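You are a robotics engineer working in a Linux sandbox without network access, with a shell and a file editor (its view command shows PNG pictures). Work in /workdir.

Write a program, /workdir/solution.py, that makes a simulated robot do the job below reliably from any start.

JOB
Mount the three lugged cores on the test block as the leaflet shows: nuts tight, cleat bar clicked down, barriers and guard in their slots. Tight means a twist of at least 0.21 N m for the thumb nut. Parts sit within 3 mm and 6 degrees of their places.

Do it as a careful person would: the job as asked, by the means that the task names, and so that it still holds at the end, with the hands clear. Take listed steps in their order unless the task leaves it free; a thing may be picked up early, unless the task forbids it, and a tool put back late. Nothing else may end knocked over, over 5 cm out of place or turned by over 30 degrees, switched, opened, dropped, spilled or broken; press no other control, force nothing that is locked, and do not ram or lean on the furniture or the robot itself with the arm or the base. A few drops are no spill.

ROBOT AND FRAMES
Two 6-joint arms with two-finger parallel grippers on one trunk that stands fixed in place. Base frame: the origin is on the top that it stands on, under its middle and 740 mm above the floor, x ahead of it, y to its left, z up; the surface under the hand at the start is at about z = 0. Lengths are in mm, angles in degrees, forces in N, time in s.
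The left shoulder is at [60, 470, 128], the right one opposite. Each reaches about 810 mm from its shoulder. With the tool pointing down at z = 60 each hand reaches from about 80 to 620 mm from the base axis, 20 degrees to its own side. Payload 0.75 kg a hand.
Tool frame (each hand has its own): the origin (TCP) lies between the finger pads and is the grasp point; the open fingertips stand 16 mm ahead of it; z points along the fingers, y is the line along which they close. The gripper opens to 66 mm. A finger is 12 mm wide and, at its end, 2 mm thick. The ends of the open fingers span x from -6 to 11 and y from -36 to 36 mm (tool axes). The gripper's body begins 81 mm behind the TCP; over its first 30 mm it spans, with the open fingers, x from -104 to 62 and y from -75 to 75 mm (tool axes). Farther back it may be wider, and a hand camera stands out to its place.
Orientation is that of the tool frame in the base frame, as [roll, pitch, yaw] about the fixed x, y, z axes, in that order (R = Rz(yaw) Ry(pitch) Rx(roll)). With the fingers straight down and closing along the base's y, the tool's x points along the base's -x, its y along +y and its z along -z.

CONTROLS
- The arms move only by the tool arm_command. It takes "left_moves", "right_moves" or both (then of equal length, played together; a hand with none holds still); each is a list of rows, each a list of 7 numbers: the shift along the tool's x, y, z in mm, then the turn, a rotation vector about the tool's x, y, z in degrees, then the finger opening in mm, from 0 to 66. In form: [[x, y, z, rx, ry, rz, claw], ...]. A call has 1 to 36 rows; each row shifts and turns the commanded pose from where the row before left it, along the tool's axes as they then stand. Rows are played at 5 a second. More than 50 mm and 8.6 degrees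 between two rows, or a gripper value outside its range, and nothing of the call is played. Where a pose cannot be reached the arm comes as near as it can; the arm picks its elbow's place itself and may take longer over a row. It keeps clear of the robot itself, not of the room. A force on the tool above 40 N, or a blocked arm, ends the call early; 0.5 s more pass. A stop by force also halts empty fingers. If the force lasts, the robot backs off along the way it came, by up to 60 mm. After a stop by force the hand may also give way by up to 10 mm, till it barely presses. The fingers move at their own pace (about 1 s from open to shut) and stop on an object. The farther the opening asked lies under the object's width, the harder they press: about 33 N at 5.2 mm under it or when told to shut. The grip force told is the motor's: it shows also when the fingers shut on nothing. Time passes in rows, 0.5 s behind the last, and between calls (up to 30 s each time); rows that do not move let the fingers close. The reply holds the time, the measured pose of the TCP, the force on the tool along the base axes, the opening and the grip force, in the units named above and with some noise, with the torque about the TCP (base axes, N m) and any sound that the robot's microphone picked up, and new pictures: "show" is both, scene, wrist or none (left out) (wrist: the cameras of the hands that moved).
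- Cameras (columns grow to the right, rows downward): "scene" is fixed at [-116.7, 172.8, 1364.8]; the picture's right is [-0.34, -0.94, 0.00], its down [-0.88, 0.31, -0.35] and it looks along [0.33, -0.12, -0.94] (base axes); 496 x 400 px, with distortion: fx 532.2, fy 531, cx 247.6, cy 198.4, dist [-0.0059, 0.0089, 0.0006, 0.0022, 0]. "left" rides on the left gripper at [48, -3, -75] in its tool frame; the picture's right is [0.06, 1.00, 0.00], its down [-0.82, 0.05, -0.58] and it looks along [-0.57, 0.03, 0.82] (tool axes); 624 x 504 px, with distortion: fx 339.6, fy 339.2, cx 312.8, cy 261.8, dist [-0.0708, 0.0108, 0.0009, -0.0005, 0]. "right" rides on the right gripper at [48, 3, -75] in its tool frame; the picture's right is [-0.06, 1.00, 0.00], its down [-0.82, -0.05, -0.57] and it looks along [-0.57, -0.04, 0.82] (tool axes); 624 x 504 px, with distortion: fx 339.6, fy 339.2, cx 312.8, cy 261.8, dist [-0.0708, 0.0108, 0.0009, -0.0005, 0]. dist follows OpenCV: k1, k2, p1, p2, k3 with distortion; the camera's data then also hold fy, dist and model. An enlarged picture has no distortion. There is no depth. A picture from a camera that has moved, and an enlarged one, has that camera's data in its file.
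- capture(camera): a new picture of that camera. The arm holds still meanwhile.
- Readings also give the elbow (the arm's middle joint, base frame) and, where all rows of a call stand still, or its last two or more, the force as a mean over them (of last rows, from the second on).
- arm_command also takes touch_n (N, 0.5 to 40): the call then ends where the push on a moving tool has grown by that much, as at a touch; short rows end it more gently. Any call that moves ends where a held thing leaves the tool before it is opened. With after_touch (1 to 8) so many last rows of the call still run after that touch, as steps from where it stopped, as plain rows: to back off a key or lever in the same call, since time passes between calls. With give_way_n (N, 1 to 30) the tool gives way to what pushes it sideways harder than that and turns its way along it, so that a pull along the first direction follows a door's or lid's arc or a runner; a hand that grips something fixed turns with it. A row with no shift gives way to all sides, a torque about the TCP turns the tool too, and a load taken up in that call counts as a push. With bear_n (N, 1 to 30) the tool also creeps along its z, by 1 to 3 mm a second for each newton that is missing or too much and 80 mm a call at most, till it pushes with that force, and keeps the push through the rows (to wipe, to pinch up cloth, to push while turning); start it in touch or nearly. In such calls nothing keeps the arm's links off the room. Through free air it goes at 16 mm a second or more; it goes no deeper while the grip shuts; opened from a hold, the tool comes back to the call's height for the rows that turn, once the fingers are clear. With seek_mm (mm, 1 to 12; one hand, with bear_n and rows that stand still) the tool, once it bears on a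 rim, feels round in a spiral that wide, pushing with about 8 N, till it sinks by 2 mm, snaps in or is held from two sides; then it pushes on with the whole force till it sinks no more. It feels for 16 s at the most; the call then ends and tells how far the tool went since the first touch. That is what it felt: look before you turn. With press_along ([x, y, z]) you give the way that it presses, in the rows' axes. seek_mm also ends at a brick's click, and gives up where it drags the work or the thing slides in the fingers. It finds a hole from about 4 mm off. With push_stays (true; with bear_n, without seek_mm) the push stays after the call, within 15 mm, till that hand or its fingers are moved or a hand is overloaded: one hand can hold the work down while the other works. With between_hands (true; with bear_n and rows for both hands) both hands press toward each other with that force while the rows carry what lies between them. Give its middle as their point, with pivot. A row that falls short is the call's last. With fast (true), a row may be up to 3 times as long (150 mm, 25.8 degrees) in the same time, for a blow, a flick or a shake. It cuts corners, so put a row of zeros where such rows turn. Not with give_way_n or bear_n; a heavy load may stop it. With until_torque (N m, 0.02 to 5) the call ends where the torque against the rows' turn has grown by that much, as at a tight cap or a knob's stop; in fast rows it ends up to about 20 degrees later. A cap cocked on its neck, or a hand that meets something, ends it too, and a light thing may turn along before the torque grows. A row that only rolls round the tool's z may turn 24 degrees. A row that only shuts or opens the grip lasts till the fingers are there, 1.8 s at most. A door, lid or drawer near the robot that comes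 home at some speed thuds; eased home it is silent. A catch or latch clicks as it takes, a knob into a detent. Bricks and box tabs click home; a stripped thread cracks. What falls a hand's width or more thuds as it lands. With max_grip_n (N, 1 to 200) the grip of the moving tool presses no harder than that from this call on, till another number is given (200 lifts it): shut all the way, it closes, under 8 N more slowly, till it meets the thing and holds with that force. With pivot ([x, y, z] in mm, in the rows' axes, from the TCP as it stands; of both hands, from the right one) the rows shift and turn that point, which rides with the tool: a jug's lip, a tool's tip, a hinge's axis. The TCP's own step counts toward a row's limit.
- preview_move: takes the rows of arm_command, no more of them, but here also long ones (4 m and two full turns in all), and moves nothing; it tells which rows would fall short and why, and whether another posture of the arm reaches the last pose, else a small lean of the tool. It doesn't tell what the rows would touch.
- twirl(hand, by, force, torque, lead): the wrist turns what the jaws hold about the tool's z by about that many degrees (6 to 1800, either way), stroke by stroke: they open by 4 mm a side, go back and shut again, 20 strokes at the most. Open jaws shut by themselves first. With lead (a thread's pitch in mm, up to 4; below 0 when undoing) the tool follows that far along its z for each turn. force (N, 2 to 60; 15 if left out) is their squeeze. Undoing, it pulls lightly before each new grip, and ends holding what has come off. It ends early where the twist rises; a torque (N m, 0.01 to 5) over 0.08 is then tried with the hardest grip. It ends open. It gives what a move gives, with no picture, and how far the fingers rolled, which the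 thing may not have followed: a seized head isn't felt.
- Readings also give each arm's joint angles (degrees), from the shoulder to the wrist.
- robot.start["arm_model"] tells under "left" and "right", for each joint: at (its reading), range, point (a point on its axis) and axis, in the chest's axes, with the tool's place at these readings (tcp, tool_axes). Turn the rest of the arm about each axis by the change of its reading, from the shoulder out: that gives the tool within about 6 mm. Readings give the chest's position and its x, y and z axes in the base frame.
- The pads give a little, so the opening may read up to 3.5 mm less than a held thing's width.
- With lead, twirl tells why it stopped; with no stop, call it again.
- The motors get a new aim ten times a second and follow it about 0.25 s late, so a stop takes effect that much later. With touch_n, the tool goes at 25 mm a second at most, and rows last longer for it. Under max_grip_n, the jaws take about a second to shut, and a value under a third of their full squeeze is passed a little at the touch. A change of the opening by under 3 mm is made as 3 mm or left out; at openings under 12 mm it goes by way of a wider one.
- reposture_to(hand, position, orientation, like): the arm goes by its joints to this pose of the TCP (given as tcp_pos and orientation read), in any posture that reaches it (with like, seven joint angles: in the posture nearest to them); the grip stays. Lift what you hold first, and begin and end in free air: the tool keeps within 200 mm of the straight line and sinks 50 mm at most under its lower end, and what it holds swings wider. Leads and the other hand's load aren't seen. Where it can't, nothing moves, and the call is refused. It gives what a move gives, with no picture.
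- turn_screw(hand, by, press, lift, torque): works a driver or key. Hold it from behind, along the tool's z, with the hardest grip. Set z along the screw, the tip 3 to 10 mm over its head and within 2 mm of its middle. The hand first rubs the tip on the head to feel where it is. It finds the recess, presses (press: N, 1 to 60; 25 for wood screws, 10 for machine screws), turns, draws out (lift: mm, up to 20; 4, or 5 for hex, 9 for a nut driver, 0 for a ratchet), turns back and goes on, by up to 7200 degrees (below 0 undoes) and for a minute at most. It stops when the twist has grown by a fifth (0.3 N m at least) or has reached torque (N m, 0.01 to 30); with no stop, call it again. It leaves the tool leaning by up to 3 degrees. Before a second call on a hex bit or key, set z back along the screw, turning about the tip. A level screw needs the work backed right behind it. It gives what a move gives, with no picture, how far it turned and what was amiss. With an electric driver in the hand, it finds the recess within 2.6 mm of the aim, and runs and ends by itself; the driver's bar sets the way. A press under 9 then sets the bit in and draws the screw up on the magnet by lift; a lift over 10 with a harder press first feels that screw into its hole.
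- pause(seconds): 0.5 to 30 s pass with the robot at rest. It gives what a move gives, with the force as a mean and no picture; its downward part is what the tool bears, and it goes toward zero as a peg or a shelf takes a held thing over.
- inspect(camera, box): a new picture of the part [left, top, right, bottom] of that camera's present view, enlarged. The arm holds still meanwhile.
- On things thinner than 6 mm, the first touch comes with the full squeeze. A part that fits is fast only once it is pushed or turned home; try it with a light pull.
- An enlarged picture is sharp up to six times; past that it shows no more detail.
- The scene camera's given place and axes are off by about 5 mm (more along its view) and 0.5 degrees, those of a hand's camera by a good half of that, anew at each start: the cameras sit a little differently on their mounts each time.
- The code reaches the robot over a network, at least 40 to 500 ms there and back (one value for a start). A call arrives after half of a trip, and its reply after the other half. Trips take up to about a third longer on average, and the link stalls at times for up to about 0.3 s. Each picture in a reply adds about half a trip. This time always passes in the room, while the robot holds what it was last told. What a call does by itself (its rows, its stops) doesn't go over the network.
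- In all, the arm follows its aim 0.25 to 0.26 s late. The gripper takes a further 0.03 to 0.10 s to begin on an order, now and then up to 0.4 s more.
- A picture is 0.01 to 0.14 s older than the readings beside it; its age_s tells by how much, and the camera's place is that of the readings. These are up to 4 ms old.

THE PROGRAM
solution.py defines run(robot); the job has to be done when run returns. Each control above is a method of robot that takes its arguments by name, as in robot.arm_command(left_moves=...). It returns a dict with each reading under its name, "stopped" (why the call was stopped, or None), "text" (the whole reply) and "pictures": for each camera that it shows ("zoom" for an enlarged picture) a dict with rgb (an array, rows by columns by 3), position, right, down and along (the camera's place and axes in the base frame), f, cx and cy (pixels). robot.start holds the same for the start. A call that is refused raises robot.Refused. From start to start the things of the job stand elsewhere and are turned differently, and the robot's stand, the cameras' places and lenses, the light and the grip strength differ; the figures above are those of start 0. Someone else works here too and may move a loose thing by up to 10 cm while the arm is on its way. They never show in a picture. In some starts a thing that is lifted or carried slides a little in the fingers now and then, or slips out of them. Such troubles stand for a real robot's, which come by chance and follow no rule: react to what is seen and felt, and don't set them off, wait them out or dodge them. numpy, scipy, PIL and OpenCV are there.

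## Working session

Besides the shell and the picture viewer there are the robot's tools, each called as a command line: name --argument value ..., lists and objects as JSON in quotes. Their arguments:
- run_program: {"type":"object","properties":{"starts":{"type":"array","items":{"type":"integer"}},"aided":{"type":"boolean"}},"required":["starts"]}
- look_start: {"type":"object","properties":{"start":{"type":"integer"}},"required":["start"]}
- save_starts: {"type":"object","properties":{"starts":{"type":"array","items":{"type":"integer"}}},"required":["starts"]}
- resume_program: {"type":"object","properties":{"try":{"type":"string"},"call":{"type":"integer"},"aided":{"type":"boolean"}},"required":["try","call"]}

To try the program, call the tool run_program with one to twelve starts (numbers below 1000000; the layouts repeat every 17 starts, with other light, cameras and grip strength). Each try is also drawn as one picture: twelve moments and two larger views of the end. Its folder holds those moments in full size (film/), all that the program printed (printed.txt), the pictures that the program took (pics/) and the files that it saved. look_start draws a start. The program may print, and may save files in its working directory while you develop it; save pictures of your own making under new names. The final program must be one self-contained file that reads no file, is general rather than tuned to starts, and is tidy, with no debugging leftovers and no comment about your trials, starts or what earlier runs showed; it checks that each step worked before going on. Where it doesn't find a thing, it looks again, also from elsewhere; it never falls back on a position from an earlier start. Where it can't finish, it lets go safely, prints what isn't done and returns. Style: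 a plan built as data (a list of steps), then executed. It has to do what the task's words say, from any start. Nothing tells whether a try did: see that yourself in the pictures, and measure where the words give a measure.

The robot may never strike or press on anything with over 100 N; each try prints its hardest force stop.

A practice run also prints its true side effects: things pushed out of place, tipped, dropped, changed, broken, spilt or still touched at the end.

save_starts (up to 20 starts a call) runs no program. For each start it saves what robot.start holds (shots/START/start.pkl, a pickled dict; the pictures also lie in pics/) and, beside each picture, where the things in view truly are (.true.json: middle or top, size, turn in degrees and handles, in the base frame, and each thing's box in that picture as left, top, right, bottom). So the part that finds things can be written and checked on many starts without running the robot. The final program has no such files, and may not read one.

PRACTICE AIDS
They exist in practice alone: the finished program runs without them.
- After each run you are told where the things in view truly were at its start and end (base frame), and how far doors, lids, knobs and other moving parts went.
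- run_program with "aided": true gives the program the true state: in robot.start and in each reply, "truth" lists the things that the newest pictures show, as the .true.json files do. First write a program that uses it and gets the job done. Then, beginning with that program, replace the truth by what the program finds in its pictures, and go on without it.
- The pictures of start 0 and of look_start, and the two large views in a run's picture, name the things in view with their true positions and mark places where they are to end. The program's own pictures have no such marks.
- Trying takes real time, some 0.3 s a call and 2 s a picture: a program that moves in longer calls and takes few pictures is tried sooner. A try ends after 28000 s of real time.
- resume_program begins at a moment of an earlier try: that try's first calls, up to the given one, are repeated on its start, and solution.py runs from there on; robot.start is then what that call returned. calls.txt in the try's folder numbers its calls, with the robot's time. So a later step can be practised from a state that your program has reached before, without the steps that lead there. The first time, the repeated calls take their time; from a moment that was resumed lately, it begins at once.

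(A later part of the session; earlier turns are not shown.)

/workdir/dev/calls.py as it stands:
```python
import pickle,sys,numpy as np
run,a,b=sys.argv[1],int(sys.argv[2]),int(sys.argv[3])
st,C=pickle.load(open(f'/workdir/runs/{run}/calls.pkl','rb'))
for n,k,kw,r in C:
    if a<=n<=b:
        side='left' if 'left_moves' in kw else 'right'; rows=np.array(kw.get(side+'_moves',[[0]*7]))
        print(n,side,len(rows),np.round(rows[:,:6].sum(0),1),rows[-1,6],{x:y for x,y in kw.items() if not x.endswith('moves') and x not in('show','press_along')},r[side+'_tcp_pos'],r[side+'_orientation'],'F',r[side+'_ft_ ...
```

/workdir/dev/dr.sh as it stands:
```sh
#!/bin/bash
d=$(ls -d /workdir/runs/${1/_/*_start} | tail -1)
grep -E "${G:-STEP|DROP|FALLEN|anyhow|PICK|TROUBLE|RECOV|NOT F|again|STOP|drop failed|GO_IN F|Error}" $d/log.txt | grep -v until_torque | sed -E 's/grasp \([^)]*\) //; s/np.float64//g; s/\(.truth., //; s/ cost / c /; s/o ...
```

```bash
cd /workdir && cat src/h_bench.py src/j_tighten.py
```

```text
# ---------------------------------------------------------------------------------------- bench

def views_of(point, pitches, rolls=(0,)):
    """Ways to look down on a spot from all round, so that it lies at a point of the tool's frame."""
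    return [Grasp(turn(2, yaw) @ DOWN @ turn(0, roll) @ turn(1, pitch) @ inverse(shift(*point)), OPEN,
                  (abs(pitch) + abs(roll)) / 30)
            for yaw, pitch, roll in grid(np.arange(0, 360, 30), pitches, rolls)]


PART_VIEWS = views_of((-45, 0, 140), (0, -18, 18, 36))
WIDE_VIEWS = views_of((-130, 0, 260), (0, -18, 18))
BLOCK_VIEWS = views_of((-65, 0, 180), (-14, 0, 14, 28), (-16, 0, 16))
SIDE_VIEWS = views_of((-65, 0, 190), (-32, -22, 56, 66))
ON_TABLE = sureness((5, 5, 1.2), (0.7, 0.7, 5))


class Bench:
    """What is known about the things on the table, and the looks and moves that find it out."""

    def __init__(self, robot):
        self.robot = robot
        self.hands = [Hand(robot, side) for side in ("left", "right")]
        self.block = self.leaflet = self.calm_scene = None
        self.scene_error = np.eye(4)
        self.parts = [Part(kind) for kind in KINDS for _ in range(kind.count)]
        self.surveyed = False

    def things(self, *without):
        """Shapes and poses of what is known to be on the table."""
        things = [(BLOCK, self.block), (LEAFLET, self.leaflet)]
        things += [(part.kind.shape, part.pose) for part in self.parts if part not in without]
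        return [(shape, pose) for shape, pose in things if pose is not None]

    def obstacles(self, *without, also=()):
        bodies = [(np.eye(4), STAND)] + [(pose, shape.bulk) for shape, pose in self.things(*without)]
        if not self.surveyed:
            bodies.append((np.eye(4), np.array([[(*TABLE_LOW, 0), (*TABLE_HIGH, 95)]])))
        return solids([*bodies, *also])

    # Moving about

    def other(self, hand):
        return self.hands[hand is self.hands[0]]

    def move(self, hand, tool):
        goal = hand.joints_for(tool)
        if goal is None:
            raise Trouble(f"the {hand.side} arm can't reach that far")
        other = self.other(hand)
        obstacles = self.obstacles(also=other.bodies(other.joints, other.width))
        if not hand.follow(find_way(hand, goal, obstacles)):
            raise Trouble(f"the {hand.side} arm was stopped on its way")

    def park(self, hand):
        rest = shift(270, 490 * hand.sign, 270) @ DOWN
        if gap(hand.tool, rest)[0] > 40:
            self.move(hand, rest)

    def travel(self, hand, tool):
        self.park(self.other(hand))
        self.move(hand, tool)

    def view(self, point, views=PART_VIEWS, unlike=()):
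        """A picture of a point by the hand that gets there best, from elsewhere than some other pictures."""
        obstacles, options = self.obstacles(), []
        for hand, view in itertools.product(self.hands, views):
            reach = rate_reach(hand, view, shift(*point), obstacles, 0)
            if reach.cost < np.inf and not hand.held:
                way = np.linalg.norm(hand.joints_for(reach.tool) - hand.joints) / 400
                alike = sum(5 * ramp(gap(reach.tool @ hand.eye, other.pose)[0], 170, 0) for other in unlike)
                options.append((view.cost + reach.cost + way + alike, hand, reach.tool))
        if not options:
            return None
        _, hand, tool = min(options, key=lambda option: option[0])
        hand.opening = OPEN
        self.travel(hand, tool)
        return hand.look()

    def view_beside(self, holder, point):
        """The other hand's picture of what a hand holds, seen along its pinch as nearly as can be."""
        hand = self.other(holder)
        obstacles, options = self.obstacles(also=holder.bodies(holder.joints, holder.width)), []
        for view in SIDE_VIEWS:
            tool = shift(*point) @ view.pose
            joints = hand.joints_for(tool)
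            if joints is not None and hand.leeway(joints) > 4 and room_at(hand, joints, obstacles) > 30:
                sight = unit(point - (tool @ hand.eye)[:3, 3])
                near = unit(point - hand.shoulder) @ sight
                options.append((abs(sight @ holder.tool[:3, 1]) + 0.5 * near, tool))
        if not options:
            return None
        hand.opening = OPEN
        self.move(hand, max(options, key=lambda option: option[0])[1])
        picture = hand.look().without(holder.corners)
        self.park(hand)
        return picture

    def overview(self):
        """The scene camera's picture, with the arms out of the way and masked."""
        for hand in self.hands:
            self.park(hand)
        picture = Picture(self.robot.capture(camera="scene")["pictures"]["scene"])
        picture.pose = self.scene_error @ picture.pose
        picture.hide([*corners_of(STAND), *self.hands[0].corners, *self.hands[1].corners])
        picture.table = picture.table_colour()
        return picture

    # The block

    def prepare(self):
        """Finds the leaflet and the block, and calibrates both arms and all cameras on the block."""
        scene, yaws = self.overview(), np.arange(0, 360, 4)
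        score, leaflet = find_shape(LEAFLET, scene, (-400, -500), (850, 500), 8, yaws)[0]
        self.leaflet, self.calm_scene = leaflet if score > 0.6 else None, scene
        from_elsewhere = (self.view((330, y, 0), WIDE_VIEWS) for y in (0, 200, -200))
        for picture in filter(None, itertools.chain([scene], from_elsewhere)):
            for _, block in find_shape(BLOCK, picture, (80, -400), (560, 400), 6, yaws, count=2):
                if self.calibrate(block):
                    self.scene_error = shift(*(self.block - block)[:3, 3] * (picture is scene))
                    self.leaflet = None if self.leaflet is None else self.scene_error @ leaflet
                    return
        raise Trouble("the test block wasn't found", patience=2)

    def calibrate(self, block):
        calibration = Calibration(self.hands, block)
        for hand in self.hands:
            picture = Picture(self.robot.start["pictures"][hand.side])
            picture.pose = hand.eye
            fingers = fingers_shape(self.robot.start[f"{hand.side}_grip_width"])
            fit = fit_shape(fingers, [picture], np.eye(4), sureness(2.5, 0.25), (28, 20, 12, 6, 3, 2))
            if fit.share > 0.6:
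                calibration.add(hand, picture, fit, of_block=False)
        for hand in self.hands:
            tried, good = [], 0
            while good < 6 and len(tried) < 3 + 2 * good:
                tool = self.next_block_view(hand, calibration.block, tried)
                if tool is None:
                    return False
                self.travel(hand, tool)
                tried.append(hand.joints)
                picture = hand.look()
                fit = self.sight_block(picture, calibration.block)
                if fit.share > 0.5 and fit.met > 90:
                    calibration.add(hand, picture, fit)
                    calibration.solve()
                    good += 1
            if good < 4:
                return False
        self.block = calibration.block
        return True

    def next_block_view(self, hand, block, tried):
        """The easiest view of the block at first, then the one that differs most from those tried."""
        obstacles, options = self.obstacles(), []
        for view in BLOCK_VIEWS:
            tool = block @ shift(z=20) @ view.pose
            joints = hand.joints_for(tool)
            if joints is None or hand.leeway(joints) < 5 or abs(joints[5]) > 130:
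                continue
            if room_at(hand, joints, obstacles) > 35:
                novelty = [np.linalg.norm((joints - other) * (2, 2, 2, 1, 1, 0.5)) for other in tried]
                options.append((min(novelty, default=-view.cost - abs(joints[5]) / 200), tool))
        return max(options, key=lambda option: option[0], default=(0, None))[1]

    @staticmethod
    def sight_block(picture, guess):
        """Fits the block to a hand camera's picture, which may be some centimetres off."""
        middle, yaws = guess[:2, 3], yaw_of(guess) + np.arange(-12, 13, 3)
        starts = guess, find_shape(BLOCK, picture, middle - 60, middle + 60, 4, yaws)[0][1]
        fits = [fit_shape(BLOCK, [picture], start, sureness(20, 5), reaches) for start in starts
                for reaches in ((20, 14, 10, 7, 5, 3, 2), (10, 7, 5, 3, 2))]
        return max(fits, key=lambda fit: fit.met)

    def block_in(self, picture, *others):
        """The block's pose as a hand camera sees it from there, which cancels the arm's own errors."""
        fit = fit_shape(BLOCK, [picture], self.block, sureness(0.8, 0.2), (6, 4, 3, 2), [*self.things()[1:], *others])
        return fit.pose if fit.share > 0.45 and fit.met > 12 else self.block

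    # The parts

    def block_slots(self):
        """The poses that a barrier has in the block's slots."""
        return [self.block @ shift(x, STUD_Y, SLOT_FLOOR) for x in (-INNER_SLOT, INNER_SLOT, -OUTER_SLOT, OUTER_SLOT)]

    def slots(self):
        """The same for the holder's slots too."""
        holders = [part.pose for part in self.parts if part.kind is HOLDER and part.pose is not None]
        in_holders = [pose @ shift(x, 0, SLOT_FLOOR) for pose in holders for x in (-HOLDER_SLOT, HOLDER_SLOT)]
        return in_holders + self.block_slots()

    def movable(self):
        """The loose parts that may be put elsewhere on the table."""
        return [part for part in self.parts
                if part.pose is not None and not part.mounted and part.kind not in (HOLDER, BARRIER)]

    def is_over_block(self, part):
        return clearance(solids([(part.pose, part.kind.shape.bulk)]), solids([(self.block, WORK_ROOM)])) < -8

    def is_taken(self, pose, part, kind):
        """Whether another part of that kind is known to be there."""
        return any(other is not part and other.kind is kind and other.pose is not None
                   and gap(other.pose, pose)[0] < 22 for other in self.parts)

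    def spot(self, part, picture, guess, radius=30):
        """The part's pose in a hand camera's picture, or None if it isn't near the guess."""
        kind, middle, starts = part.kind, guess[:2, 3], [guess]
        if kind is not BARRIER:
            found = find_shape(kind.shape, picture, middle - radius, middle + radius, 3, kind.yaws, count=2)
            alikes = [alike for alike in kind.lookalikes if tilt_of(alike) < 1] or [np.eye(4)]
            starts += [pose @ alike for score, pose in found if score > 0.3 for alike in alikes]
        fits = [fit_shape(kind.shape, [picture], start, ON_TABLE, (10, 6, 4, 3, 2), self.things(part))
                for start in starts if not self.is_taken(start, part, kind)]
        best = max(filter(kind.accepts, fits), key=lambda fit: fit.merit, default=None)
        return best and best.pose

    def find(self, part, guesses):
        """Looks closely at one guess after another, until one turns out to be the part."""
        for guess in guesses:
            picture = None if self.is_taken(guess, part, part.kind) else self.view(guess[:3, 3] + (0, 0, 10))
            pose = picture and self.spot(part, picture, guess)
            if pose is not None and gap(pose, guess)[0] > 30:
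                picture = self.view(pose[:3, 3] + (0, 0, 10))
                pose = picture and self.spot(part, picture, pose)
            if pose is not None:
                part.pose = pose
                return
        part.pose = None

    def unexplained(self, part, picture):
        """A picture without the known things that have one of a part's paints."""
        alike = [apply(pose, corners_of(shape.bulk)) for shape, pose in self.things(part)[1:]
                 if shape is LEAFLET or set(shape.main_paints) & set(part.kind.shape.main_paints)]
        return picture.without(np.vstack([corners_of(STAND), apply(self.block, corners_of(BLOCK_PAINTS)), *alike]))

    def find_fallen(self, part, point, tries=2):
        """Finds a part that may lie in any way near a point, from three sides."""
        kind, shape, pictures, part.pose = part.kind, part.kind.fallen.shape, [], None
        for _ in range(3):
            pictures += filter(None, [self.view(point, unlike=pictures)])
        masked = [self.unexplained(part, picture) for picture in pictures]
        blobs = paint_blobs(shape, masked, (*point[:2] - 110, 2), (*point[:2] + 110, 110)) if pictures else []
        for blob in blobs[:2]:
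            starts = poses_on_blob(shape, masked, blob, kind.fallen.rests)
            fit = fit_anyhow(shape, pictures, starts, kind.lookalikes, self.things(part))
            pose = right_way_up(kind, fit.pose)
            if fit.share > 0.8 * kind.least_share and fit.met > 70 and not self.is_taken(pose, part, kind):
                part.pose = grounded(kind, pose)
                part.fallen = not self.stands_well(kind, part.pose)
                middle = apply(part.pose, kind.middle)
                if tries > 1 and np.linalg.norm((middle - point)[:2]) > 45:
                    self.find_fallen(part, middle, tries - 1)
                return

    def stands_well(self, kind, pose):
        """Whether a part is upright on the table, or a barrier in a slot."""
        if kind is BARRIER:
            return tilt_of(pose) < 18 and any(gap(pose, slot)[0] < 5 for slot in self.slots())
        return tilt_of(pose) < 15 and kind.shape.heights(pose)[1] < kind.shape.heights(np.eye(4))[1] + 3

    def look_again(self, part):
        part.last_seen = apply(part.pose, part.kind.middle)
        if part.fallen:
            self.find_fallen(part, part.last_seen)
        else:
            self.find(part, [part.pose])

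    def search_upright(self, picture):
        """Follows up what looks like the missing parts in a wide picture."""
        if self.leaflet is not None:
            picture = picture.without(apply(self.leaflet, corners_of(LEAFLET.bulk)))
        for kind in KINDS:
            missing = [part for part in self.missing() if part.kind is kind and not part.fallen]
            if missing:
                guesses = iter(self.slots() if kind is BARRIER else self.hunt(kind, picture))
                for part in missing:
                    self.find(part, guesses)

    def search_fallen(self, part, picture, tried):
        """Follows up the nearest patches of a part's paints in a wide picture."""
        blobs = paint_blobs(part.kind.fallen.shape, [picture], (*TABLE_LOW, 16), (*TABLE_HIGH, 16))
        points = [points.mean(0) for _, points in blobs if len(points) < 1500]
        for point in sorted(points, key=lambda point: np.linalg.norm(point - part.last_seen))[:3]:
            if part.pose is None and all(np.linalg.norm(point - other) > 40 for other in tried):
                tried.append(point)
                self.find_fallen(part, point)

    def lost(self):
        return [part for part in self.missing() if part.last_seen is not None and part.kind.fallen]

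    def missing(self):
        return [part for part in self.parts if part.pose is None]

    def hunt(self, kind, picture):
        """Likely poses of a kind of part; those that lie on other known things come last."""
        found = find_shape(kind.shape, picture, TABLE_LOW, TABLE_HIGH, 4, kind.yaws, count=4 * kind.count + 2)
        others = solids([(pose, shape.bulk) for shape, pose in self.things() if shape is not LEAFLET])
        ranked = [(score - 0.3 * (clearance(solids([(pose, kind.shape.boxes)]), others) < -2), pose)
                  for score, pose in found if score > kind.least_score]
        return [pose for _, pose in sorted(ranked, key=lambda item: -item[0])]

    def take_stock(self, needed):
        """Finds the parts that are missing or no longer where they were."""
        scene, picture, tried = self.overview(), None, []
        for part in self.parts:
            if not part.mounted and part.pose is not None and (part.doubtful or not still_there(part, scene)):
                self.look_again(part)
            part.doubtful = False
        self.search_upright(scene)
        for part in self.lost():
            changes = scene.changes_since(self.calm_scene)
            self.search_fallen(part, changes.without([*self.hands[0].corners, *self.hands[1].corners]), tried)
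        for point in [*[(*part.last_seen[:2], 0) for part in self.lost()] * 2, self.block[:3, 3], *SWEEP]:
            if not any(part.kind is needed or part.fallen or not self.surveyed for part in self.missing()):
                break
            picture = self.view(point, WIDE_VIEWS, unlike=[picture] if picture else ())
            if picture:
                self.search_upright(picture)
                for part in self.lost():
                    self.search_fallen(part, self.unexplained(part, picture), tried)
        for part in self.missing():
            part.last_seen = self.block[:3, 3] if part.last_seen is None else part.last_seen
        if not (self.surveyed and self.missing()):
            self.calm_scene = scene
        self.surveyed = True


def right_way_up(kind, pose):
    """A barrier is the same either way up."""
    return pose @ shift(z=2 * kind.middle[2]) @ turn(0, 180) if kind is BARRIER and pose[2, 2] < 0 else pose


def grounded(kind, pose):
    """A pose that was measured as about touching the table, put exactly so."""
    lowest = kind.fallen.shape.heights(pose)[0]
    return shift(z=-lowest) @ pose if lowest < 3.5 else pose


def still_there(part, scene):
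    """Whether the scene picture shows a loose part where it was, or doesn't show that place."""
    middle, yaws = part.pose[:2, 3], yaw_of(part.pose) + np.array([-6, 0, 6])
    scores, shown = paint_scores(part.kind.shape, scene, middle - 12, middle + 12, 3, yaws, part.pose[2, 3])
    return part.fallen or shown.min() < 0.7 or scores.max() > 0.7 * part.kind.least_score


SWEEP = [(x, side * y, 0) for side in (1, -1)
         for x, y in ((380, 560), (520, 330), (280, 330), (100, 220), (200, 0), (470, 80))]


# ----------------------------------------------------------------------------------- tightening

THREAD_LEAD, THREAD_LENGTH = 1.25, 7.0
TIGHT, LEAST_TIGHT = 0.33, 0.25


class Tightening:
    """Runs a nut down its stud in strokes about the stud's axis, the fingers staying clear of the lug."""

    def __init__(self, bench, nut, seat):
        self.bench, self.nut, self.seat = bench, nut, seat
        self.height = float(np.clip((inverse(seat) @ nut.pose)[2, 3], 0, THREAD_LENGTH))
        self.frictions = []
        obstacles = bench.obstacles(nut, *(part for part in bench.parts if part.mounted))
        options = itertools.product(bench.hands, NUT.grasps, range(0, 360, 15), (42, 30, 20))
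        cost, self.hand, self.grasp, self.middle, self.sweep = min(
            ((self.rate(*option, obstacles), *option) for option in options), key=lambda rated: rated[0])
        if cost == np.inf:
            raise Trouble("neither hand can turn the nut", patience=2)

    def rate(self, hand, grasp, middle, sweep, obstacles):
        if abs(middle % 180 - 90) + sweep > 72:
            return np.inf
        reaches = [rate_reach(hand, grasp, self.seat @ turn(2, middle + angle), obstacles, LIFT)
                   for angle in (-sweep, 0, sweep)]
        cost = max(reach.cost for reach in reaches)
        if cost == np.inf or np.ptp([hand.joints_for(reach.tool)[5] for reach in reaches]) > 180:
            return np.inf
        return cost + 2 * grasp.cost + 20 / sweep + abs(middle % 180 - 90) / 100

    def tool_at(self, angle, above=0.0):
        return self.seat @ level(0, 0, self.height + above, self.middle + angle) @ self.grasp.pose

    def swing(self, start, end, opening, **options):
        """Sets the fingers, then swings the hand about the stud."""
        hand, count = self.hand, int(abs(end - start) / 8) + 2
        path = [arm_joints(hand.shoulder, self.tool_at(angle)) for angle in np.linspace(start, end, count)[1:]]
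        regrip, hand.opening = hand.opening != opening, opening
        return hand.follow(path, regrip, **options)

    def swing_back(self, start):
        if not self.swing(start, self.sweep, self.grasp.width + 9):
            raise Trouble("the hand was stopped beside the nut")
        self.frictions.append(-self.hand.twist)

    def run(self):
        hand = self.hand
        self.approach()
        try:
            for _ in range(int(1.5 * 180 * THREAD_LENGTH / THREAD_LEAD / self.sweep)):
                free = self.swing(self.sweep, -self.sweep, 0, until_torque=0.14)
                if abs(hand.width - self.grasp.width + 2) > 4:
                    raise Trouble("the nut isn't between the fingers")
                angle = wrap(yaw_of(inverse(self.tool_at(0) @ inverse(self.grasp.pose))
                                    @ hand.tool @ inverse(self.grasp.pose)))
                self.height = max(self.height - THREAD_LEAD * (self.sweep - angle) / 360, 0)
                self.swing_back(angle)
                if not free and self.draw_tight():
                    return
            raise Trouble("the nut doesn't get tight")
        finally:
            hand.grip(self.grasp.width + 12)
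            hand.back_off()
            self.nut.pose = self.seat @ shift(z=self.height)

    def approach(self):
        hand, on_block = self.hand, inverse(self.bench.block) @ self.seat
        hand.opening = OPEN
        self.bench.travel(hand, self.tool_at(self.sweep, LIFT))
        hand.glide(self.tool_at(self.sweep, 26))
        self.seat = self.bench.block_in(hand.look()) @ on_block
        hand.opening = self.grasp.width + 12
        hand.glide(self.tool_at(self.sweep, NUT.clear), 5)
        hand.settle(self.tool_at(self.sweep, NUT.clear), inverse(self.grasp.pose)[:3, 3], degrees=3)
        if not hand.lower_to(self.tool_at(self.sweep)[2, 3]):
            raise Trouble("the fingers met something on the way to the nut")

    def draw_tight(self):
        """Turns on in small steps and feels the twist, less the joint's own friction.

        The nut holds the hand in place, so the steps only add to the aim and don't correct it.
        """
        twists = [0.0]
        self.hand.grip(0)
        for angle in np.arange(self.sweep, -self.sweep, -2.5):
            self.hand.play([between(self.tool_at(angle), self.tool_at(angle - 2.5)), np.zeros(6)])
            twists.append(self.hand.twist - np.median(self.frictions))
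            if np.mean(twists[-2:]) > TIGHT:
                return True
        if sorted(twists)[-3] > LEAST_TIGHT:
            return True
        self.swing_back(angle - 2.5)
        return False
```

```bash
cd /workdir && cat src/d_hand.py src/f_ways.py
```

```text
# ---------------------------------------------------------------------------------------- hands

DOWN = turn(1, 180)
OPEN, LIFT = 66.0, 55.0
SAG = np.array([0, 0.15, 0.14, 0.8, 0.8, 0])
RUN_UP = np.array([0.9, 0, 1.7])
LINK_BOXES = ([[(-50, -50, -60), (50, 50, 35)]],
              [[(-30, -45, -20), (30, 45, 300)], [(-30, -55, 265), (100, 55, 340)]],
              [[(-25, -45, 0), (25, 45, 200)]],
              [[(-25, -50, -100), (25, 50, 25)]],
              [[(-30, -50, 0), (60, 50, 75)]])


class Trouble(Exception):
    """Something that keeps a step from going on as planned, and how often it is worth putting up with."""

    def __init__(self, text, patience=6):
        super().__init__(text)
        self.patience = patience


def slack_at(joints):
    """By how many degrees friction lets each joint trail its aim."""
    return np.array([0.3, 0.15 + 0.075 * abs(arm_loads(joints)[1]), 0.48, 0.1, 0.08, 0.28])


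@cache
def gripper_boxes(opening):
    """Boxes round the gripper's rail, its cameras and slices of the tapering fingers."""
    boxes = [[(-27, -77, -104), (27, 77, -71)], [(-112, -27, -142), (-58, 27, -90)],
             [(-60, -23, -142), (22, 23, -84)], [(22, -11, -98), (65, 11, -70)]]
    for low, high in itertools.pairwise((0, 5, 11, 22, 34, 48, 61, 74, 88)):
        for side in (-1, 1):
            ys = sorted(side * (opening / 2 + y) for y in (0.09 * low, min(2 + 0.48 * high, 31)))
            boxes.append([(max(-2 - 0.36 * high, -29), ys[0], FINGER_TIP - high),
                          (min(9 + 0.3 * high, 30), ys[1], FINGER_TIP - low)])
    return np.array(boxes, float)


class Hand:
    """One arm with its gripper and camera. Poses and joint angles here are the calibrated ones."""

    def __init__(self, robot, side):
        self.robot, self.side = robot, side
        self.sign = 1 if side == "left" else -1
        self.shoulder = np.array([60.0, 470.0 * self.sign, 128.0])
        self.offsets, self.drag = np.zeros(6), np.zeros(6)
        self.opening, self.held, self.table = OPEN, None, None
        self.read(robot.start)
        self.eye = inverse(self.tool) @ Picture(robot.start["pictures"][side]).pose
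        self.table = self.picture(robot.start["pictures"][side]).table_colour()

    def read(self, reply):
        """Takes a reply's readings; the TCP's pose refines the coarsely rounded joint angles."""
        angles = np.array(reply[f"{self.side}_joint angles"], float)[[0, 1, 3, 4, 5, 6]]
        angles[[0, 3, 5]] *= -self.sign
        frames = arm_frames(self.shoulder, angles)
        tool = frames[-1]
        turned = Rotation.from_euler("xyz", reply[f"{self.side}_orientation"], degrees=True)
        error = np.r_[reply[f"{self.side}_tcp_pos"] - tool[:3, 3],
                      (turned * Rotation.from_matrix(tool[:3, :3].T)).as_rotvec(degrees=True)]
        slope, weights = arm_jacobian(frames, tool[:3, 3]), sureness(0.12, 0.05)
        self.readings = angles + np.linalg.solve(slope.T @ weights @ slope + np.eye(6) / 0.04 ** 2,
                                                 slope.T @ weights @ error)
        self.width = reply[f"{self.side}_grip_width"]
        self.reply = reply

    @property
    def joints(self):
        return self.readings + self.offsets

    @property
    def tool(self):
        return self.pose_at(self.joints)

    @property
    def twist(self):
        """The torque, in N m, that the last joint works against as it rolls forward."""
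        return -np.dot(self.reply[f"{self.side}_torque"], self.tool[:3, 2])

    def pose_at(self, joints):
        return arm_frames(self.shoulder, joints)[-1]

    def joints_for(self, pose):
        """Joint angles for a pose of the tool, or None where it is out of reach."""
        joints = arm_joints(self.shoulder, pose)
        return joints if joints is not None and self.leeway(joints) >= 0 else None

    def leeway(self, joints):
        readings = (joints - self.offsets) * (self.sign, 1, 1, 1, 1, 1)
        return min((readings - JOINT_RANGE[0]).min(), (JOINT_RANGE[1] - readings).min())

    def bodies(self, joints, opening):
        """The arm's boxes, as pairs of a pose and the boxes that ride on it."""
        return list(zip(arm_frames(self.shoulder, joints), map(np.array, (*LINK_BOXES, gripper_boxes(round(opening))))))

    @property
    def corners(self):
        """The corners of each of the arm's boxes, where they are now."""
        return np.vstack([apply(pose, corners_of(boxes)) for pose, boxes in self.bodies(self.joints, self.width)])

    # Moving

    def play(self, rows, **options):
        rows = [[*map(float, row), float(self.opening)] for row in rows]
        width = self.width
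        try:
            reply = self.robot.arm_command(**{f"{self.side}_moves": rows}, show="none", **options)
        except self.robot.Refused as refusal:
            raise Trouble(f"a move was refused ({refusal})") from refusal
        self.read(reply)
        if self.held and self.opening == 0 and (self.width < 1.2 or self.width < width - 6):
            part, self.held, self.drag = self.held[0], None, np.zeros(6)
            raise Trouble(f"the {part.kind.name} slipped out of the fingers")
        return reply

    def aim_for(self, readings, drag):
        """The pose to ask for: past the sag, and past the slack on the side that each joint drags on."""
        return self.pose_at(readings - SAG * arm_loads(readings) + drag * slack_at(readings))

    def follow(self, path, regrip=False, **options):
        """Runs through a list of joint angles, the fingers moving first if asked; tells if it got there."""
        while len(path):
            before, there, drag, rows = self.readings, self.readings, self.drag, [np.zeros(6)] * regrip
            aim = self.aim_for(there, drag)
            while len(path) and len(rows) < 33:
                step, path = path[0] - self.offsets - there, path[1:]
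                moves = (abs(step) > 0.07) | (step * drag > 0)
                there, drag = there + step * moves, np.where(moves, np.sign(step), drag)
                last, aim = aim, self.aim_for(there, drag)
                rows += split_row(inverse(last) @ aim)
            reply = self.play(rows + [np.zeros(6)], **options)
            short = "out of reach" in reply["text"] and gap(self.pose_at(self.readings), self.pose_at(there))[0] > 14
            if reply["stopped"] or short:
                self.drag = np.zeros(6)
                return False
            slack = slack_at(there)
            self.drag = np.where(abs(self.readings - before) > 2 * slack, drag,
                                 np.clip(drag + (there - self.readings) / slack, -1, 1))
        return True

    def line_to(self, pose, step):
        """Joint angles along the straight line to a pose, in steps of so many mm."""
        start, twist = self.tool, between(self.tool, pose)
        count = int(max(np.linalg.norm(twist[:3]), 4 * np.linalg.norm(twist[3:])) / step) + 1
        path = [arm_joints(self.shoulder, start @ to_pose(twist * k / count)) for k in range(1, count + 1)]
        if any(joints is None or self.leeway(joints) < -4 for joints in path):
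            raise Trouble(f"the {self.side} arm can't reach that far")
        return path

    def glide(self, pose, step=8.0, **options):
        return self.follow(self.line_to(pose, step), **options)

    def slide(self, way, run_up=False):
        """Shifts the TCP by a vector without turning the aim, since the robot turns an aim only roughly."""
        before, frames = self.readings, arm_frames(self.shoulder, self.joints)
        slope, slack = wrist_jacobian(self.joints), slack_at(before)[:3]
        shoulder = arm_jacobian(frames, frames[-1][:3, 3])[:3, 1]
        stuck = np.clip(np.linalg.solve(slope - np.outer(shoulder, Y), way)[1],
                        -slack[1] * (1 + self.drag[1]), slack[1] * (1 - self.drag[1]))
        step, count = np.linalg.solve(slope, way + stuck * shoulder), int(np.linalg.norm(way) / 3) + 1
        steps = [step - RUN_UP, NONE, RUN_UP / 2, RUN_UP / 2] if run_up else [step / count] * count
        to_row = self.aim_for(before, self.drag)[:3, :3].T @ wrist_jacobian(before)
        free = not self.play([np.r_[to_row @ step, NONE] for step in (*steps, NONE)])["stopped"]
        lag = step + run_up * RUN_UP - (self.readings - before)[:3]
        self.drag = free * np.r_[np.clip(self.drag[:3] + lag / slack, -1, 1), self.drag[3:]]
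        return free

    def settle(self, pose, point=NONE, within=0.5, degrees=1.0):
        """Brings a point of the tool to its place, each time by the same run-up, so that friction acts alike."""
        slides = None
        for ease in np.linspace(1, 3, 21):
            error = apply(pose, point) - apply(self.tool, point)
            turned = self.tool[:3, :3] @ between(self.tool, pose)[3:] / ease
            if slides is None or np.linalg.norm(turned[:2]) > min(2 * degrees, 1.5) or abs(turned[2]) > degrees:
                goal, back = self.line_to(pose, np.inf)[-1], np.array([0.3, 0.2, 0.6, 0, -0.8, 0.3])
                free, slides = self.follow([goal - back, goal - back, goal - back / 2, goal]), 0
            elif slides and np.linalg.norm(error[:2]) < within * ease and abs(error[2]) < 1.2 * np.sqrt(ease):
                return
            else:
                free, slides = self.slide(0.6 * error, run_up=True), slides + 1
            if not free:
                break
        raise Trouble(f"the {self.side} arm can't get there")

    def rise(self, mm, step=6.0, **options):
        return self.glide(shift(z=mm) @ self.tool, step, **options)

    def back_off(self, most=LIFT):
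        """Goes straight up, by less where the arm doesn't reach that high."""
        for mm in np.arange(most, 0, -5):
            if self.joints_for(shift(z=mm) @ self.tool) is not None:
                return self.rise(mm)

    def lower_to(self, z):
        """Goes straight down to a height, stopping short at first so as not to overshoot."""
        free = self.sink(self.tool[2, 3] - z - 1.5)
        short = self.tool[2, 3] - z
        return self.sink(min(short, 4)) if free and short > 0.5 else free

    def sink(self, mm):
        return self.slide(-mm * Z)

    def press(self, newtons, **options):
        """Bears straight down."""
        self.drag = np.zeros(6)
        return self.play(np.zeros((15, 6)), bear_n=newtons, press_along=[*map(float, -self.tool[2, :3])], **options)

    def grip(self, opening, **options):
        self.opening = opening
        self.play(np.zeros((3, 6)), **options)

    # Looking

    def look(self):
        return self.picture(self.robot.capture(camera=self.side)["pictures"][self.side])

    def picture(self, data):
        """A picture of this hand's camera, with the fingers masked."""
        picture = Picture(data, self.table)
        picture.pose = self.tool @ self.eye
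        for side in (-1, 1):
            outer, back, front, rear, inner = finger_corners(self.width - 1.2, side) + (0.3, 0, 0.3)
            outline = np.array([back + 1.3 * (outer - back), back, front, rear, rear + 1.4 * (inner - rear)])
            rays = apply(inverse(self.eye), outline)
            rays /= rays[:, 2:]
            rays = np.vstack([(1.5 * side, min(rays[0, 1], -0.1), 1), rays,
                              (rays[-1, 0], 1.2, 1), (1.5 * side, 1.2, 1)])
            rays = np.vstack([np.linspace(a, b, 8) for a, b in itertools.pairwise(rays)])
            cv2.fillPoly(picture.hidden, [np.round(picture.project(100 * rays)).astype(np.int32)], 1)
        return picture


def split_row(move):
    """Rows within the robot's limits that add up to a move."""
    twist = to_twist(move)
    count = int(max(np.linalg.norm(twist[:3]) / 48, np.linalg.norm(twist[3:]) / 8.4)) + 1
    poses = [to_pose(twist * k / count) for k in range(count + 1)]
    return [between(a, b) for a, b in itertools.pairwise(poses)]


# ---------------------------------------------------------------------------------- finding ways

def solids(bodies):
    """Middles, axes and half sizes of all boxes of some bodies, each given as a pose and its boxes."""
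    bodies = [(pose, boxes) for pose, boxes in bodies if len(boxes)]
    return (np.vstack([apply(pose, boxes.mean(1)) for pose, boxes in bodies]),
            np.concatenate([np.broadcast_to(pose[:3, :3], (len(boxes), 3, 3)) for pose, boxes in bodies]),
            np.vstack([(boxes[:, 1] - boxes[:, 0]) / 2 for _, boxes in bodies]))


def clearance(first, second, enough=60.0):
    """The least distance between two sets of boxes, or a little less; below zero where they overlap."""
    (middles, axes, halves), (other_middles, other_axes, other_halves) = first, second
    apart = other_middles - middles[:, None]
    sizes = np.linalg.norm(halves, axis=1)[:, None] + np.linalg.norm(other_halves, axis=1)
    i, j = np.nonzero(np.linalg.norm(apart, axis=2) < sizes + enough)
    cosines = abs(axes[i].transpose(0, 2, 1) @ other_axes[j])
    apart, halves, other_halves = apart[i, j, None], halves[i], other_halves[j]
    gaps = np.stack([abs(apart @ axes[i])[:, 0] - halves - (cosines @ other_halves[..., None])[..., 0],
                     abs(apart @ other_axes[j])[:, 0] - other_halves - (halves[:, None] @ cosines)[:, 0]])
    return (np.linalg.norm(np.maximum(gaps, 0), axis=2) + np.minimum(gaps.max(2), 0)).max(0).min(initial=enough)


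@cache
def gripper_corners(opening):
    fingers = [finger_corners(opening, side) for side in (-1, 1)]
    return np.vstack([*fingers, *corners_of(gripper_boxes(opening)[:4] + [[-3], [3]])])


def height_over_table(tool, opening):
    """How far the gripper's lowest corner is above the table."""
    return apply(tool, gripper_corners(round(opening)))[:, 2].min()


def is_from_above(tool, opening):
    """Whether the fingers point down steeply enough, and at most graze the table."""
    return tool[2, 2] < -0.55 and height_over_table(tool, opening) > -1.2


def room_at_base(hand, joints):
    """How far the gripper is from the space that the robot keeps free round the arm's own base."""
    corners = apply(hand.pose_at(joints - hand.offsets), corners_of(gripper_boxes(OPEN)))
    x, y, z = (corners - hand.shoulder * (1, 1, 0)).T
    return np.hypot(np.maximum(np.hypot(x, y) - 80, 0), np.maximum(z - 70, 0)).min() - 27


def room_at(hand, joints, obstacles):
    """The clearance of the forearm, the gripper and what it holds, the table included."""
    bodies = hand.bodies(joints, hand.width)[2:]
    tool = bodies[-1][0]
    lowest = height_over_table(tool, hand.width)
    if hand.held:
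        part, hold = hand.held
        bodies.append((tool @ hold, part.kind.shape.bulk))
        lowest = min(lowest, apply(tool @ hold, corners_of(part.kind.shape.bulk))[..., 2].min())
    return min(clearance(solids(bodies), obstacles), lowest, room_at_base(hand, joints) + 12)


def drawn_in(hand, joints, height, radius):
    """The same posture of the hand, raised to a height and drawn toward the shoulder as needed."""
    pose = hand.pose_at(joints)
    pose[2, 3] = max(pose[2, 3], height)
    outward = turn(2, joints[0])[:3, 0]
    first = max((pose[:3, 3] - hand.shoulder) @ outward - radius, 0)
    for back in np.arange(first, first + 300, 20):
        found = hand.joints_for(shift(*-back * outward) @ pose)
        if found is not None:
            return found
    return joints


def find_way(hand, goal, obstacles):
    """Joint angles along the shortest clear way to a posture, spaced closely where room is tight."""
    levers, start, ways = np.array([9, 9, 7, 4, 4, 2.2]), hand.joints, []
    for height, radius in itertools.product((0, 110, 150, 190, 240, 300), (900, 450, 350, 270)):
        stops = [start, drawn_in(hand, start, height, radius), drawn_in(hand, goal, height, radius), goal]
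        legs = [np.linspace(a, b, int(np.max(abs(b - a) * levers) / 9) + 2)[1:] for a, b in itertools.pairwise(stops)
                if not np.allclose(a, b)]
        ways.append(np.vstack(legs or [goal]))
    ends, best = [room_at(hand, joints, obstacles) for joints in (start, goal)], (-np.inf, None, None)
    for way in sorted(ways, key=len):
        steps = np.arange(len(way))
        need = np.minimum(np.minimum(ends[0] + 1.5 * steps, ends[1] + 1.5 * steps[::-1]) - 1, 28)
        rooms = []
        for joints, wanted in zip(way, need):
            rooms.append(room_at(hand, joints, obstacles))
            if rooms[-1] - wanted <= best[0]:
                break
        else:
            best = (np.min(rooms - need), way, np.array(rooms))
            if best[0] >= 0:
                break
    _, way, rooms = best
    if rooms.min() < min(*ends, 4) - 2:
        raise Trouble(f"the {hand.side} arm has no clear way")
    speeds = np.minimum(np.clip(rooms / 14, 1, 4), 1 + np.minimum(np.arange(len(way)), np.arange(len(way))[::-1]) / 3)
    times = np.cumsum(1 / speeds)
    ticks = np.linspace(0, times[-1], int(times[-1]) + 1)[1:]
    return np.array([np.interp(ticks, times, angles) for angles in way.T]).T


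@dataclass
class Reach:
    """A hand at a part's place: the part's pose, the tool's, and the opening that has room there."""
    cost: float
    place: np.ndarray = None
    tool: np.ndarray = None
    opening: float = OPEN


def rate_reach(hand, grasp, place, obstacles, lift):
    """How well a hand can come straight down to hold a part at a place, and go up again."""
    tool = place @ grasp.pose
    if not is_from_above(tool, grasp.width):
        return Reach(np.inf)
    postures = [hand.joints_for(shift(z=height) @ tool) for height in (0, lift)]
    if any(joints is None for joints in postures):
        return Reach(np.inf)
    at_base = min(room_at_base(hand, joints) for joints in postures)
    if at_base < -13:
        return Reach(np.inf)
    leeways = [min(hand.leeway(joints), (170 - abs(joints[5])) / 3) for joints in postures]
    strain = (2 * ramp(min(leeways), 7, 0) ** 2 + 2.5 * ramp(postures[0][2], 75, 25) ** 2 + abs(postures[0][5]) / 900
              + 4 * abs(tool[2, 1]) + 11 * ramp(at_base, 8, -13) ** 2)
    options = []
    for spare, cost in ((22, 0), (14, 0.15), (8, 0.5)):
        opening = min(grasp.width + spare, OPEN)
        arms = [hand.bodies(joints, opening) for joints in postures]
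        room = min(min(clearance(solids(arm[2:]), obstacles), clearance(solids(arm[4:]), solids(arm[:2])) - 22)
                   for arm in arms)
        if room > -2 and is_from_above(tool, opening):
            cost += (2 * ramp(room, 14, 0) ** 2 + 6 * ramp(room, 0, -2)
                     + 2 * ramp(height_over_table(tool, opening), 1, -1.2))
            options.append(Reach(strain + cost, place, tool, opening))
        if room > 14 and options:
            break
    return min(options, key=lambda reach: reach.cost, default=Reach(np.inf))


def best_reach(hand, kind, grasp, place, obstacles, lift):
    return min((rate_reach(hand, grasp, turned, obstacles, lift) for turned in kind.turns(place)),
               key=lambda reach: reach.cost)
```

```bash
cd /workdir && G="STEP|DROP|FALLEN|PICK|TROUBLE|STOP|GO_IN F" W=220 N=90 dev/dr.sh 051_208 70 260 | cut -c1-240 | head -70
```

```text
78 DROP red core (307 72 86 | -89 t0.2)
79 TROUBLE in move : the red core slipped out of the fingers
80 STEP red core on its stud
89 FALLEN red core (299 77 16.0) -> (316 76 49 | -106 t109.6) True [312.0, 68.0, 46.0], 111
89 PICK red core left c 0 1 (316 76 49 | -106 t109.6) -> (133 193 13 | 120 t100.0) RELAY
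120 FALLEN red core (130 200 11.8) -> (132 194 11 | 119 t105.2) True [127.0, 203.0, 10.0], 103
120 PICK red core left c 3 3 (132 194 11 | 119 t105.2) -> (132 236 7 | 120 t35.0) RELAY
132   arm_command left [131.7, 213.3, 19.0]  3 STOP 1 (left hand): the force on the tool passed its limit at 58 N (the readings are from after the stop)
132 TROUBLE in pick_up : the fingers didn't close on the red core
134 STEP red core on its stud
142 FALLEN red core (129 200 9.6) -> (133 193 8 | 122 t70.9) True [128.0, 202.0, 10.0], 90
142 PICK red core left c 8 4 (133 193 8 | 122 t70.9) -> (130 200 -0 | 120 t0.0) RELAY
153   arm_command left [153.4, 230.7, 19.5]  3 STOP 3 (left hand): the force on the tool passed its limit at 54 N (the readings are from after the stop)
153 TROUBLE in pick_up : the fingers met something on the way to the red core
154 STEP red core on its stud
156 PICK red core left c 8 5 (133 193 8 | 121 t70.9) -> (130 200 -0 | 120 t0.0) RELAY
167   arm_command left [155.4, 229.2, 19.5]  3 STOP 3 (left hand): the force on the tool passed its limit at 47 N (the readings are from after the stop)
167 TROUBLE in pick_up : the fingers met something on the way to the red core
168 STEP red core on its stud
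170 PICK red core left c 7 5 (133 193 8 | 118 t70.9) -> (130 200 -0 | 120 t0.0) RELAY
182   arm_command left [185.3, 241.9, 19.3]  3 STOP 3 (left hand): the force on the tool passed its limit at 48 N (the readings are from after the stop)
182 TROUBLE in pick_up : the fingers met something on the way to the red core
183 STEP red core on its stud
185 PICK red core left c 5 4 (133 192 9 | 116 t70.9) -> (130 200 -0 | 120 t0.0) RELAY
224 FALLEN red core (128 199 10.7) -> (128 199 0 | 118 t2.5) False [127.0, 201.0, 9.0], 0
224 PICK red core left c 0 0 (128 199 0 | 118 t0.0) -> (309 75 32 | -89 t0.0) 
253 STEP yellow core on its stud
255 PICK yellow core left c 0 0 (256 338 0 | 23 t0.0) -> (309 0 32 | -89 t0.0) 
```

```bash
cd /workdir && G="STEP|DROP|FALLEN|PICK|TROUBLE|STOP|GO_IN F|heard" W=220 N=90 dev/dr.sh 051_208 400 900 | cut -c1-240 | head -70; cat dev/dr.sh; cat dev/rg.sh
```

```text
405 STEP thumb nut tight on the red core
409 PICK thumb nut left c 0 0 (176 5 0 | 7 t0.0) -> (372 76 43 | -161 t0.0) 
425   arm_command left   19  heard: thud F [3.7, -10.7, 0.6] T [0.06, 0.13, 0.11] w 34.0
425 DROP thumb nut (294 42 127 | -93 t14.1)
426   arm_command left   3  heard: thud F [3.5, -9.2, 0.7] T [0.06, 0.11, 0.12] w 34.0
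426 TROUBLE in move : the thumb nut slipped out of the fingers
427 STEP thumb nut tight on the red core
469 PICK thumb nut right c 0 1 (207 -263 0 | 111 t0.0) -> (372 76 43 | -155 t0.0) 
586 STEP thumb nut tight on the yellow core
596 FALLEN thumb nut (389 80 16.0) -> None True [([370.0, 75.0, 45.0], 0), ([575.0, -252.0, 9.0], 0)])
635 PICK thumb nut right c 0 0 (579 -249 0 | 25 t0.0) -> (372 1 43 | 18 t0.0) 
651 DROP thumb nut (419 -34 97 | 20 t0.8)
652 TROUBLE in move : the thumb nut slipped out of the fingers
653 STEP thumb nut tight on the yellow core
663 FALLEN thumb nut (389 80 16.0) -> None True [([370.0, 75.0, 45.0], 0), ([493.0, -114.0, 9.0], 0)])
670 FALLEN thumb nut (498 -114 16.0) -> (496 -112 0 | 146 t1.8) False [493.0, -114.0, 9.0], 0
710 PICK thumb nut right c 0 0 (496 -112 0 | 38 t0.0) -> (372 1 43 | 18 t0.0) 
820 STEP thumb nut tight on the blue core
831 FALLEN thumb nut (390 3 16.0) -> None True [([370.0, 75.0, 45.0], 0), ([370.0, 0.0, 45.0], 0)])
839 FALLEN thumb nut (390 80 16.0) -> None True [([370.0, 75.0, 45.0], 0), ([370.0, 0.0, 45.0], 0)])
878 TROUBLE in mount : the thumb nut wasn't found
878 STEP thumb nut tight on the blue core
889 FALLEN thumb nut (390 3 16.0) -> None True [([370.0, 75.0, 45.0], 0), ([370.0, 0.0, 45.0], 0)])
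897 FALLEN thumb nut (390 80 16.0) -> None True [([370.0, 75.0, 45.0], 0), ([370.0, 0.0, 45.0], 0)])
#!/bin/bash
d=$(ls -d /workdir/runs/${1/_/*_start} | tail -1)
grep -E "${G:-STEP|DROP|FALLEN|anyhow|PICK|TROUBLE|RECOV|NOT F|again|STOP|drop failed|GO_IN F|Error}" $d/log.txt | grep -v until_torque | sed -E 's/grasp \([^)]*\) //; s/np.float64//g; s/\(.truth., //; s/ cost / c /; s/open [0-9.]* [0-9.]* //; s/(-?[0-9]+)\.[0-9] /\1 /g; s/STOP stopped in row/STOP/; s/; the commanded.*//; s/^\[([0-9]+) [0-9]+\]/\1/; s/, .\([-0-9. ]*\).\)$//' | awk -v a=${2:-0} -v b=${3:-9999} '$1>=a && $1<=b' | cut -c1-${W:-150} | head -${N:-90}
#!/bin/bash
d=$(ls -d /workdir/runs/${1/_/*_start} | tail -1)
awk -F'[][ ]' -v a=$2 -v b=$3 '$2>=a && $2<=b' $d/log.txt | grep -v "[0-9]  stops so far\|STATE" | sed "s/, 'press_along': \[[^]]*\]//; s/the commanded pose is now the measured one.*//" | cut -c1-${W:-170} | head -${N:-60}
```

```bash
cd /workdir && W=200 N=75 dev/rg.sh 051_208 120 183
```

```text
[120 296]  anyhow red core* [116, 118, 120] 70 (132.9 194.4 12.2 | 119.9 t105.2) 312 346
[120 296] FALLEN red core (130.0 200.8 11.8) -> (132.9 194.4 11.3 | 119.9 t105.2) True ('truth', [127.0, 203.0, 10.0], 103, '(129.3 200.7 9.3)')
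[120 296] PICK red core left grasp (-11.7 -9.0 11.1 68.4 89.3 78.7) cost 3.7 3.3 open 26 32 (132.9 194.4 11.3 | 119.9 t105.2) -> (132.2 236.3 7.8 | 120.0 t35.0) RELAY
[123 318]  part (-0.6 -0.1 -0.3 0.1 -0.0 -0.3) 66 66
[125 320]  part (-0.5 0.1 -0.2 -0.1 -0.0 -0.1) 65 65
[129 326]  settled 3 el 152 (0.1 0.6 -0.8) (-0.5 -0.0 -0.3)
[131 330]  lowered 2.5 True F [-0.5, 19.5, 29.5]
[132 331]   arm_command left [131.7, 213.3, 19.0]  3 STOP stopped in row 1 (left hand): the force on the tool passed its limit at 58 N (the readings are from after the stop); 
[132 331] TROUBLE in pick_up : the fingers didn't close on the red core
[134 335] STEP red core on its stud
[142 358]  anyhow red core* [138, 140, 142] 70 (133.5 193.7 8.0 | 122.1 t70.9) 289 337
[142 358] FALLEN red core (129.4 200.6 9.6) -> (133.5 193.7 8.6 | 122.1 t70.9) True ('truth', [128.0, 202.0, 10.0], 90, '(129.9 199.8 11.1)')
[142 358] PICK red core left grasp (-6.0 -39.0 19.3 111.1 121.0 49.5) cost 8.4 4.8 open 26 26 (133.5 193.7 8.6 | 122.1 t70.9) -> (130.0 200.0 -0.2 | 120.0 t0.0) RELAY
[144 369]  part (0.6 0.1 0.3 0.3 -0.0 -0.1) 72 72
[146 370]  part (0.0 -0.3 -0.4 -0.2 0.0 0.0) 70 70
[151 378]  settled 4 el 161 (-0.0 0.4 0.2) (-0.7 0.3 0.0)
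[153 383]   arm_command left [153.4, 230.7, 19.5]  3 STOP stopped in row 3 (left hand): the force on the tool passed its limit at 54 N (the readings are from after the stop); 
[153 383]  lowered 3.9 False F [1.0, 2.0, -3.0]
[153 383] TROUBLE in pick_up : the fingers met something on the way to the red core
[154 386] STEP red core on its stud
[156 390] PICK red core left grasp (-6.0 -39.0 19.3 111.1 121.0 49.5) cost 8.8 5.3 open 26 26 (133.6 193.9 8.6 | 121.9 t70.9) -> (130.0 200.0 -0.2 | 120.0 t0.0) RELAY
[158 396]  part (0.6 0.7 0.1 2.9 -0.1 -1.3) 72 72
[160 398]  part (0.9 -0.1 -0.3 -0.2 0.0 -0.0) 72 72
[165 406]  settled 4 el 160 (0.3 -0.1 0.5) (-0.5 -0.2 -0.3)
[167 410]   arm_command left [155.4, 229.2, 19.5]  3 STOP stopped in row 3 (left hand): the force on the tool passed its limit at 47 N (the readings are from after the stop); 
[167 410]  lowered 3.6 False F [0.3, 1.7, -0.7]
[167 410] TROUBLE in pick_up : the fingers met something on the way to the red core
[168 413] STEP red core on its stud
[170 418] PICK red core left grasp (-6.0 -73.0 19.3 111.1 121.0 49.5) cost 7.5 5.6 open 26 26 (133.0 193.8 8.9 | 118.6 t70.9) -> (130.0 200.0 -0.2 | 120.0 t0.0) RELAY
[172 423]  part (-0.1 0.4 -2.0 1.8 -0.0 -0.6) 60 60
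[174 425]  part (0.5 -0.0 0.1 -0.1 0.0 -0.0) 56 56
[180 434]  settled 5 el 157 (0.0 0.1 0.5) (-0.4 0.4 -0.5)
[182 439]   arm_command left [185.3, 241.9, 19.3]  3 STOP stopped in row 3 (left hand): the force on the tool passed its limit at 48 N (the readings are from after the stop); 
[182 439]  lowered 4.2 False F [-2.1, 1.7, -0.3]
[182 439] TROUBLE in pick_up : the fingers met something on the way to the red core
[183 442] STEP red core on its stud
```

```bash
cd /workdir && python3 dev/calls.py 051_start208 126 133 100; python3 dev/calls.py 051_start208 149 154 100
```

```text
126 left 3 [-1.8  4.1  8.2 -0.1  0.1  0.1] 26.0 {} [129.4, 212.2, 43.2] [-154.9, -16.0, -157.0] F [1.6, -1.5, 5.6] T [0.08, 0.08, -0.01] w 25.9 
127 left 5 [-3.2 -0.8 -1.5  0.2 -0.4 -0.5] 26.0 {} [131.1, 210.4, 44.4] [-155.0, -16.4, -156.7] F [-0.9, -0.9, 4.0] T [0.06, 0.11, -0.01] w 25.9 
128 left 5 [-0.   0.2 -1.1  0.   0.   0. ] 26.0 {} [130.3, 212.0, 42.6] [-155.3, -15.9, -156.4] F [0.7, -6.2, -0.2] T [0.09, 0.08, -0.04] w 25.9 
129 left 5 [ 0.  -0.7 -0.9  0.   0.   0. ] 26.0 {} [131.1, 212.6, 43.6] [-155.4, -16.0, -156.4] F [0.6, -8.5, -0.6] T [0.03, 0.09, 0.0] w 25.9 
130 left 10 [-7.7 12.5 24.   0.   0.   0. ] 26.0 {} [131.8, 212.8, 19.4] [-154.4, -16.1, -156.7] F [-0.3, 2.2, 9.7] T [0.22, 0.0, 0.05] w 26.3 
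131 left 2 [-1.1  2.3  3.3  0.   0.   0. ] 26.0 {} [131.7, 213.0, 19.2] [-153.7, -16.5, -157.0] F [-0.5, 19.5, 29.5] T [0.72, 0.45, -0.23] w 26.5 
132 left 3 [0. 0. 0. 0. 0. 0.] 0.0 {} [131.7, 213.3, 19.0] [-153.7, -16.7, -156.8] F [1.6, -1.2, -1.3] T [-0.1, 0.0, -0.03] w 23.2 stopped in row 1 (left hand): the force on the tool passed its limit at 58 N (the readings are from 
133 left 3 [0. 0. 0. 0. 0. 0.] 26.0 {} [131.9, 212.9, 19.6] [-153.7, -16.6, -156.9] F [-0.1, -0.4, -1.1] T [-0.09, -0.09, 0.04] w 25.9 
149 left 5 [-0.7 -1.2 -0.1  0.   0.   0. ] 26.0 {} [152.7, 229.4, 51.3] [-139.2, -16.1, -160.7] F [0.3, -3.4, 3.3] T [0.1, -0.04, 0.1] w 25.9 
150 left 5 [ 0.1 -1.8 -1.2  0.   0.   0. ] 26.0 {} [153.8, 228.1, 52.9] [-139.3, -16.2, -160.5] F [1.5, -4.3, 2.8] T [0.05, 0.01, 0.1] w 25.9 
151 left 5 [-0.1  0.6 -0.4  0.   0.   0. ] 26.0 {} [153.5, 229.7, 52.9] [-139.6, -16.3, -160.7] F [2.5, -6.2, 1.0] T [0.08, -0.04, 0.08] w 25.9 
152 left 14 [-10.5  24.2  27.2   0.    0.    0. ] 26.0 {} [153.7, 230.5, 19.5] [-138.5, -16.1, -160.7] F [-4.8, 9.2, 17.9] T [0.42, 0.16, -0.01] w 25.7 
153 left 3 [-1.1  2.6  2.8  0.   0.   0. ] 26.0 {} [153.4, 230.7, 19.5] [-137.9, -16.3, -160.5] F [1.0, 2.0, -3.0] T [-0.12, -0.02, -0.02] w 25.6 stopped in row 3 (left hand): the force on the tool passed its limit at 54 N (the readings are from 
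154 left 11 [ 11.7 -42.  -39.8   0.7  -1.1   0.1] 26.0 {} [155.6, 231.1, 73.7] [-138.1, -15.4, -160.2] F [-1.1, 0.5, -6.2] T [0.01, -0.1, -0.01] w 25.9 
```

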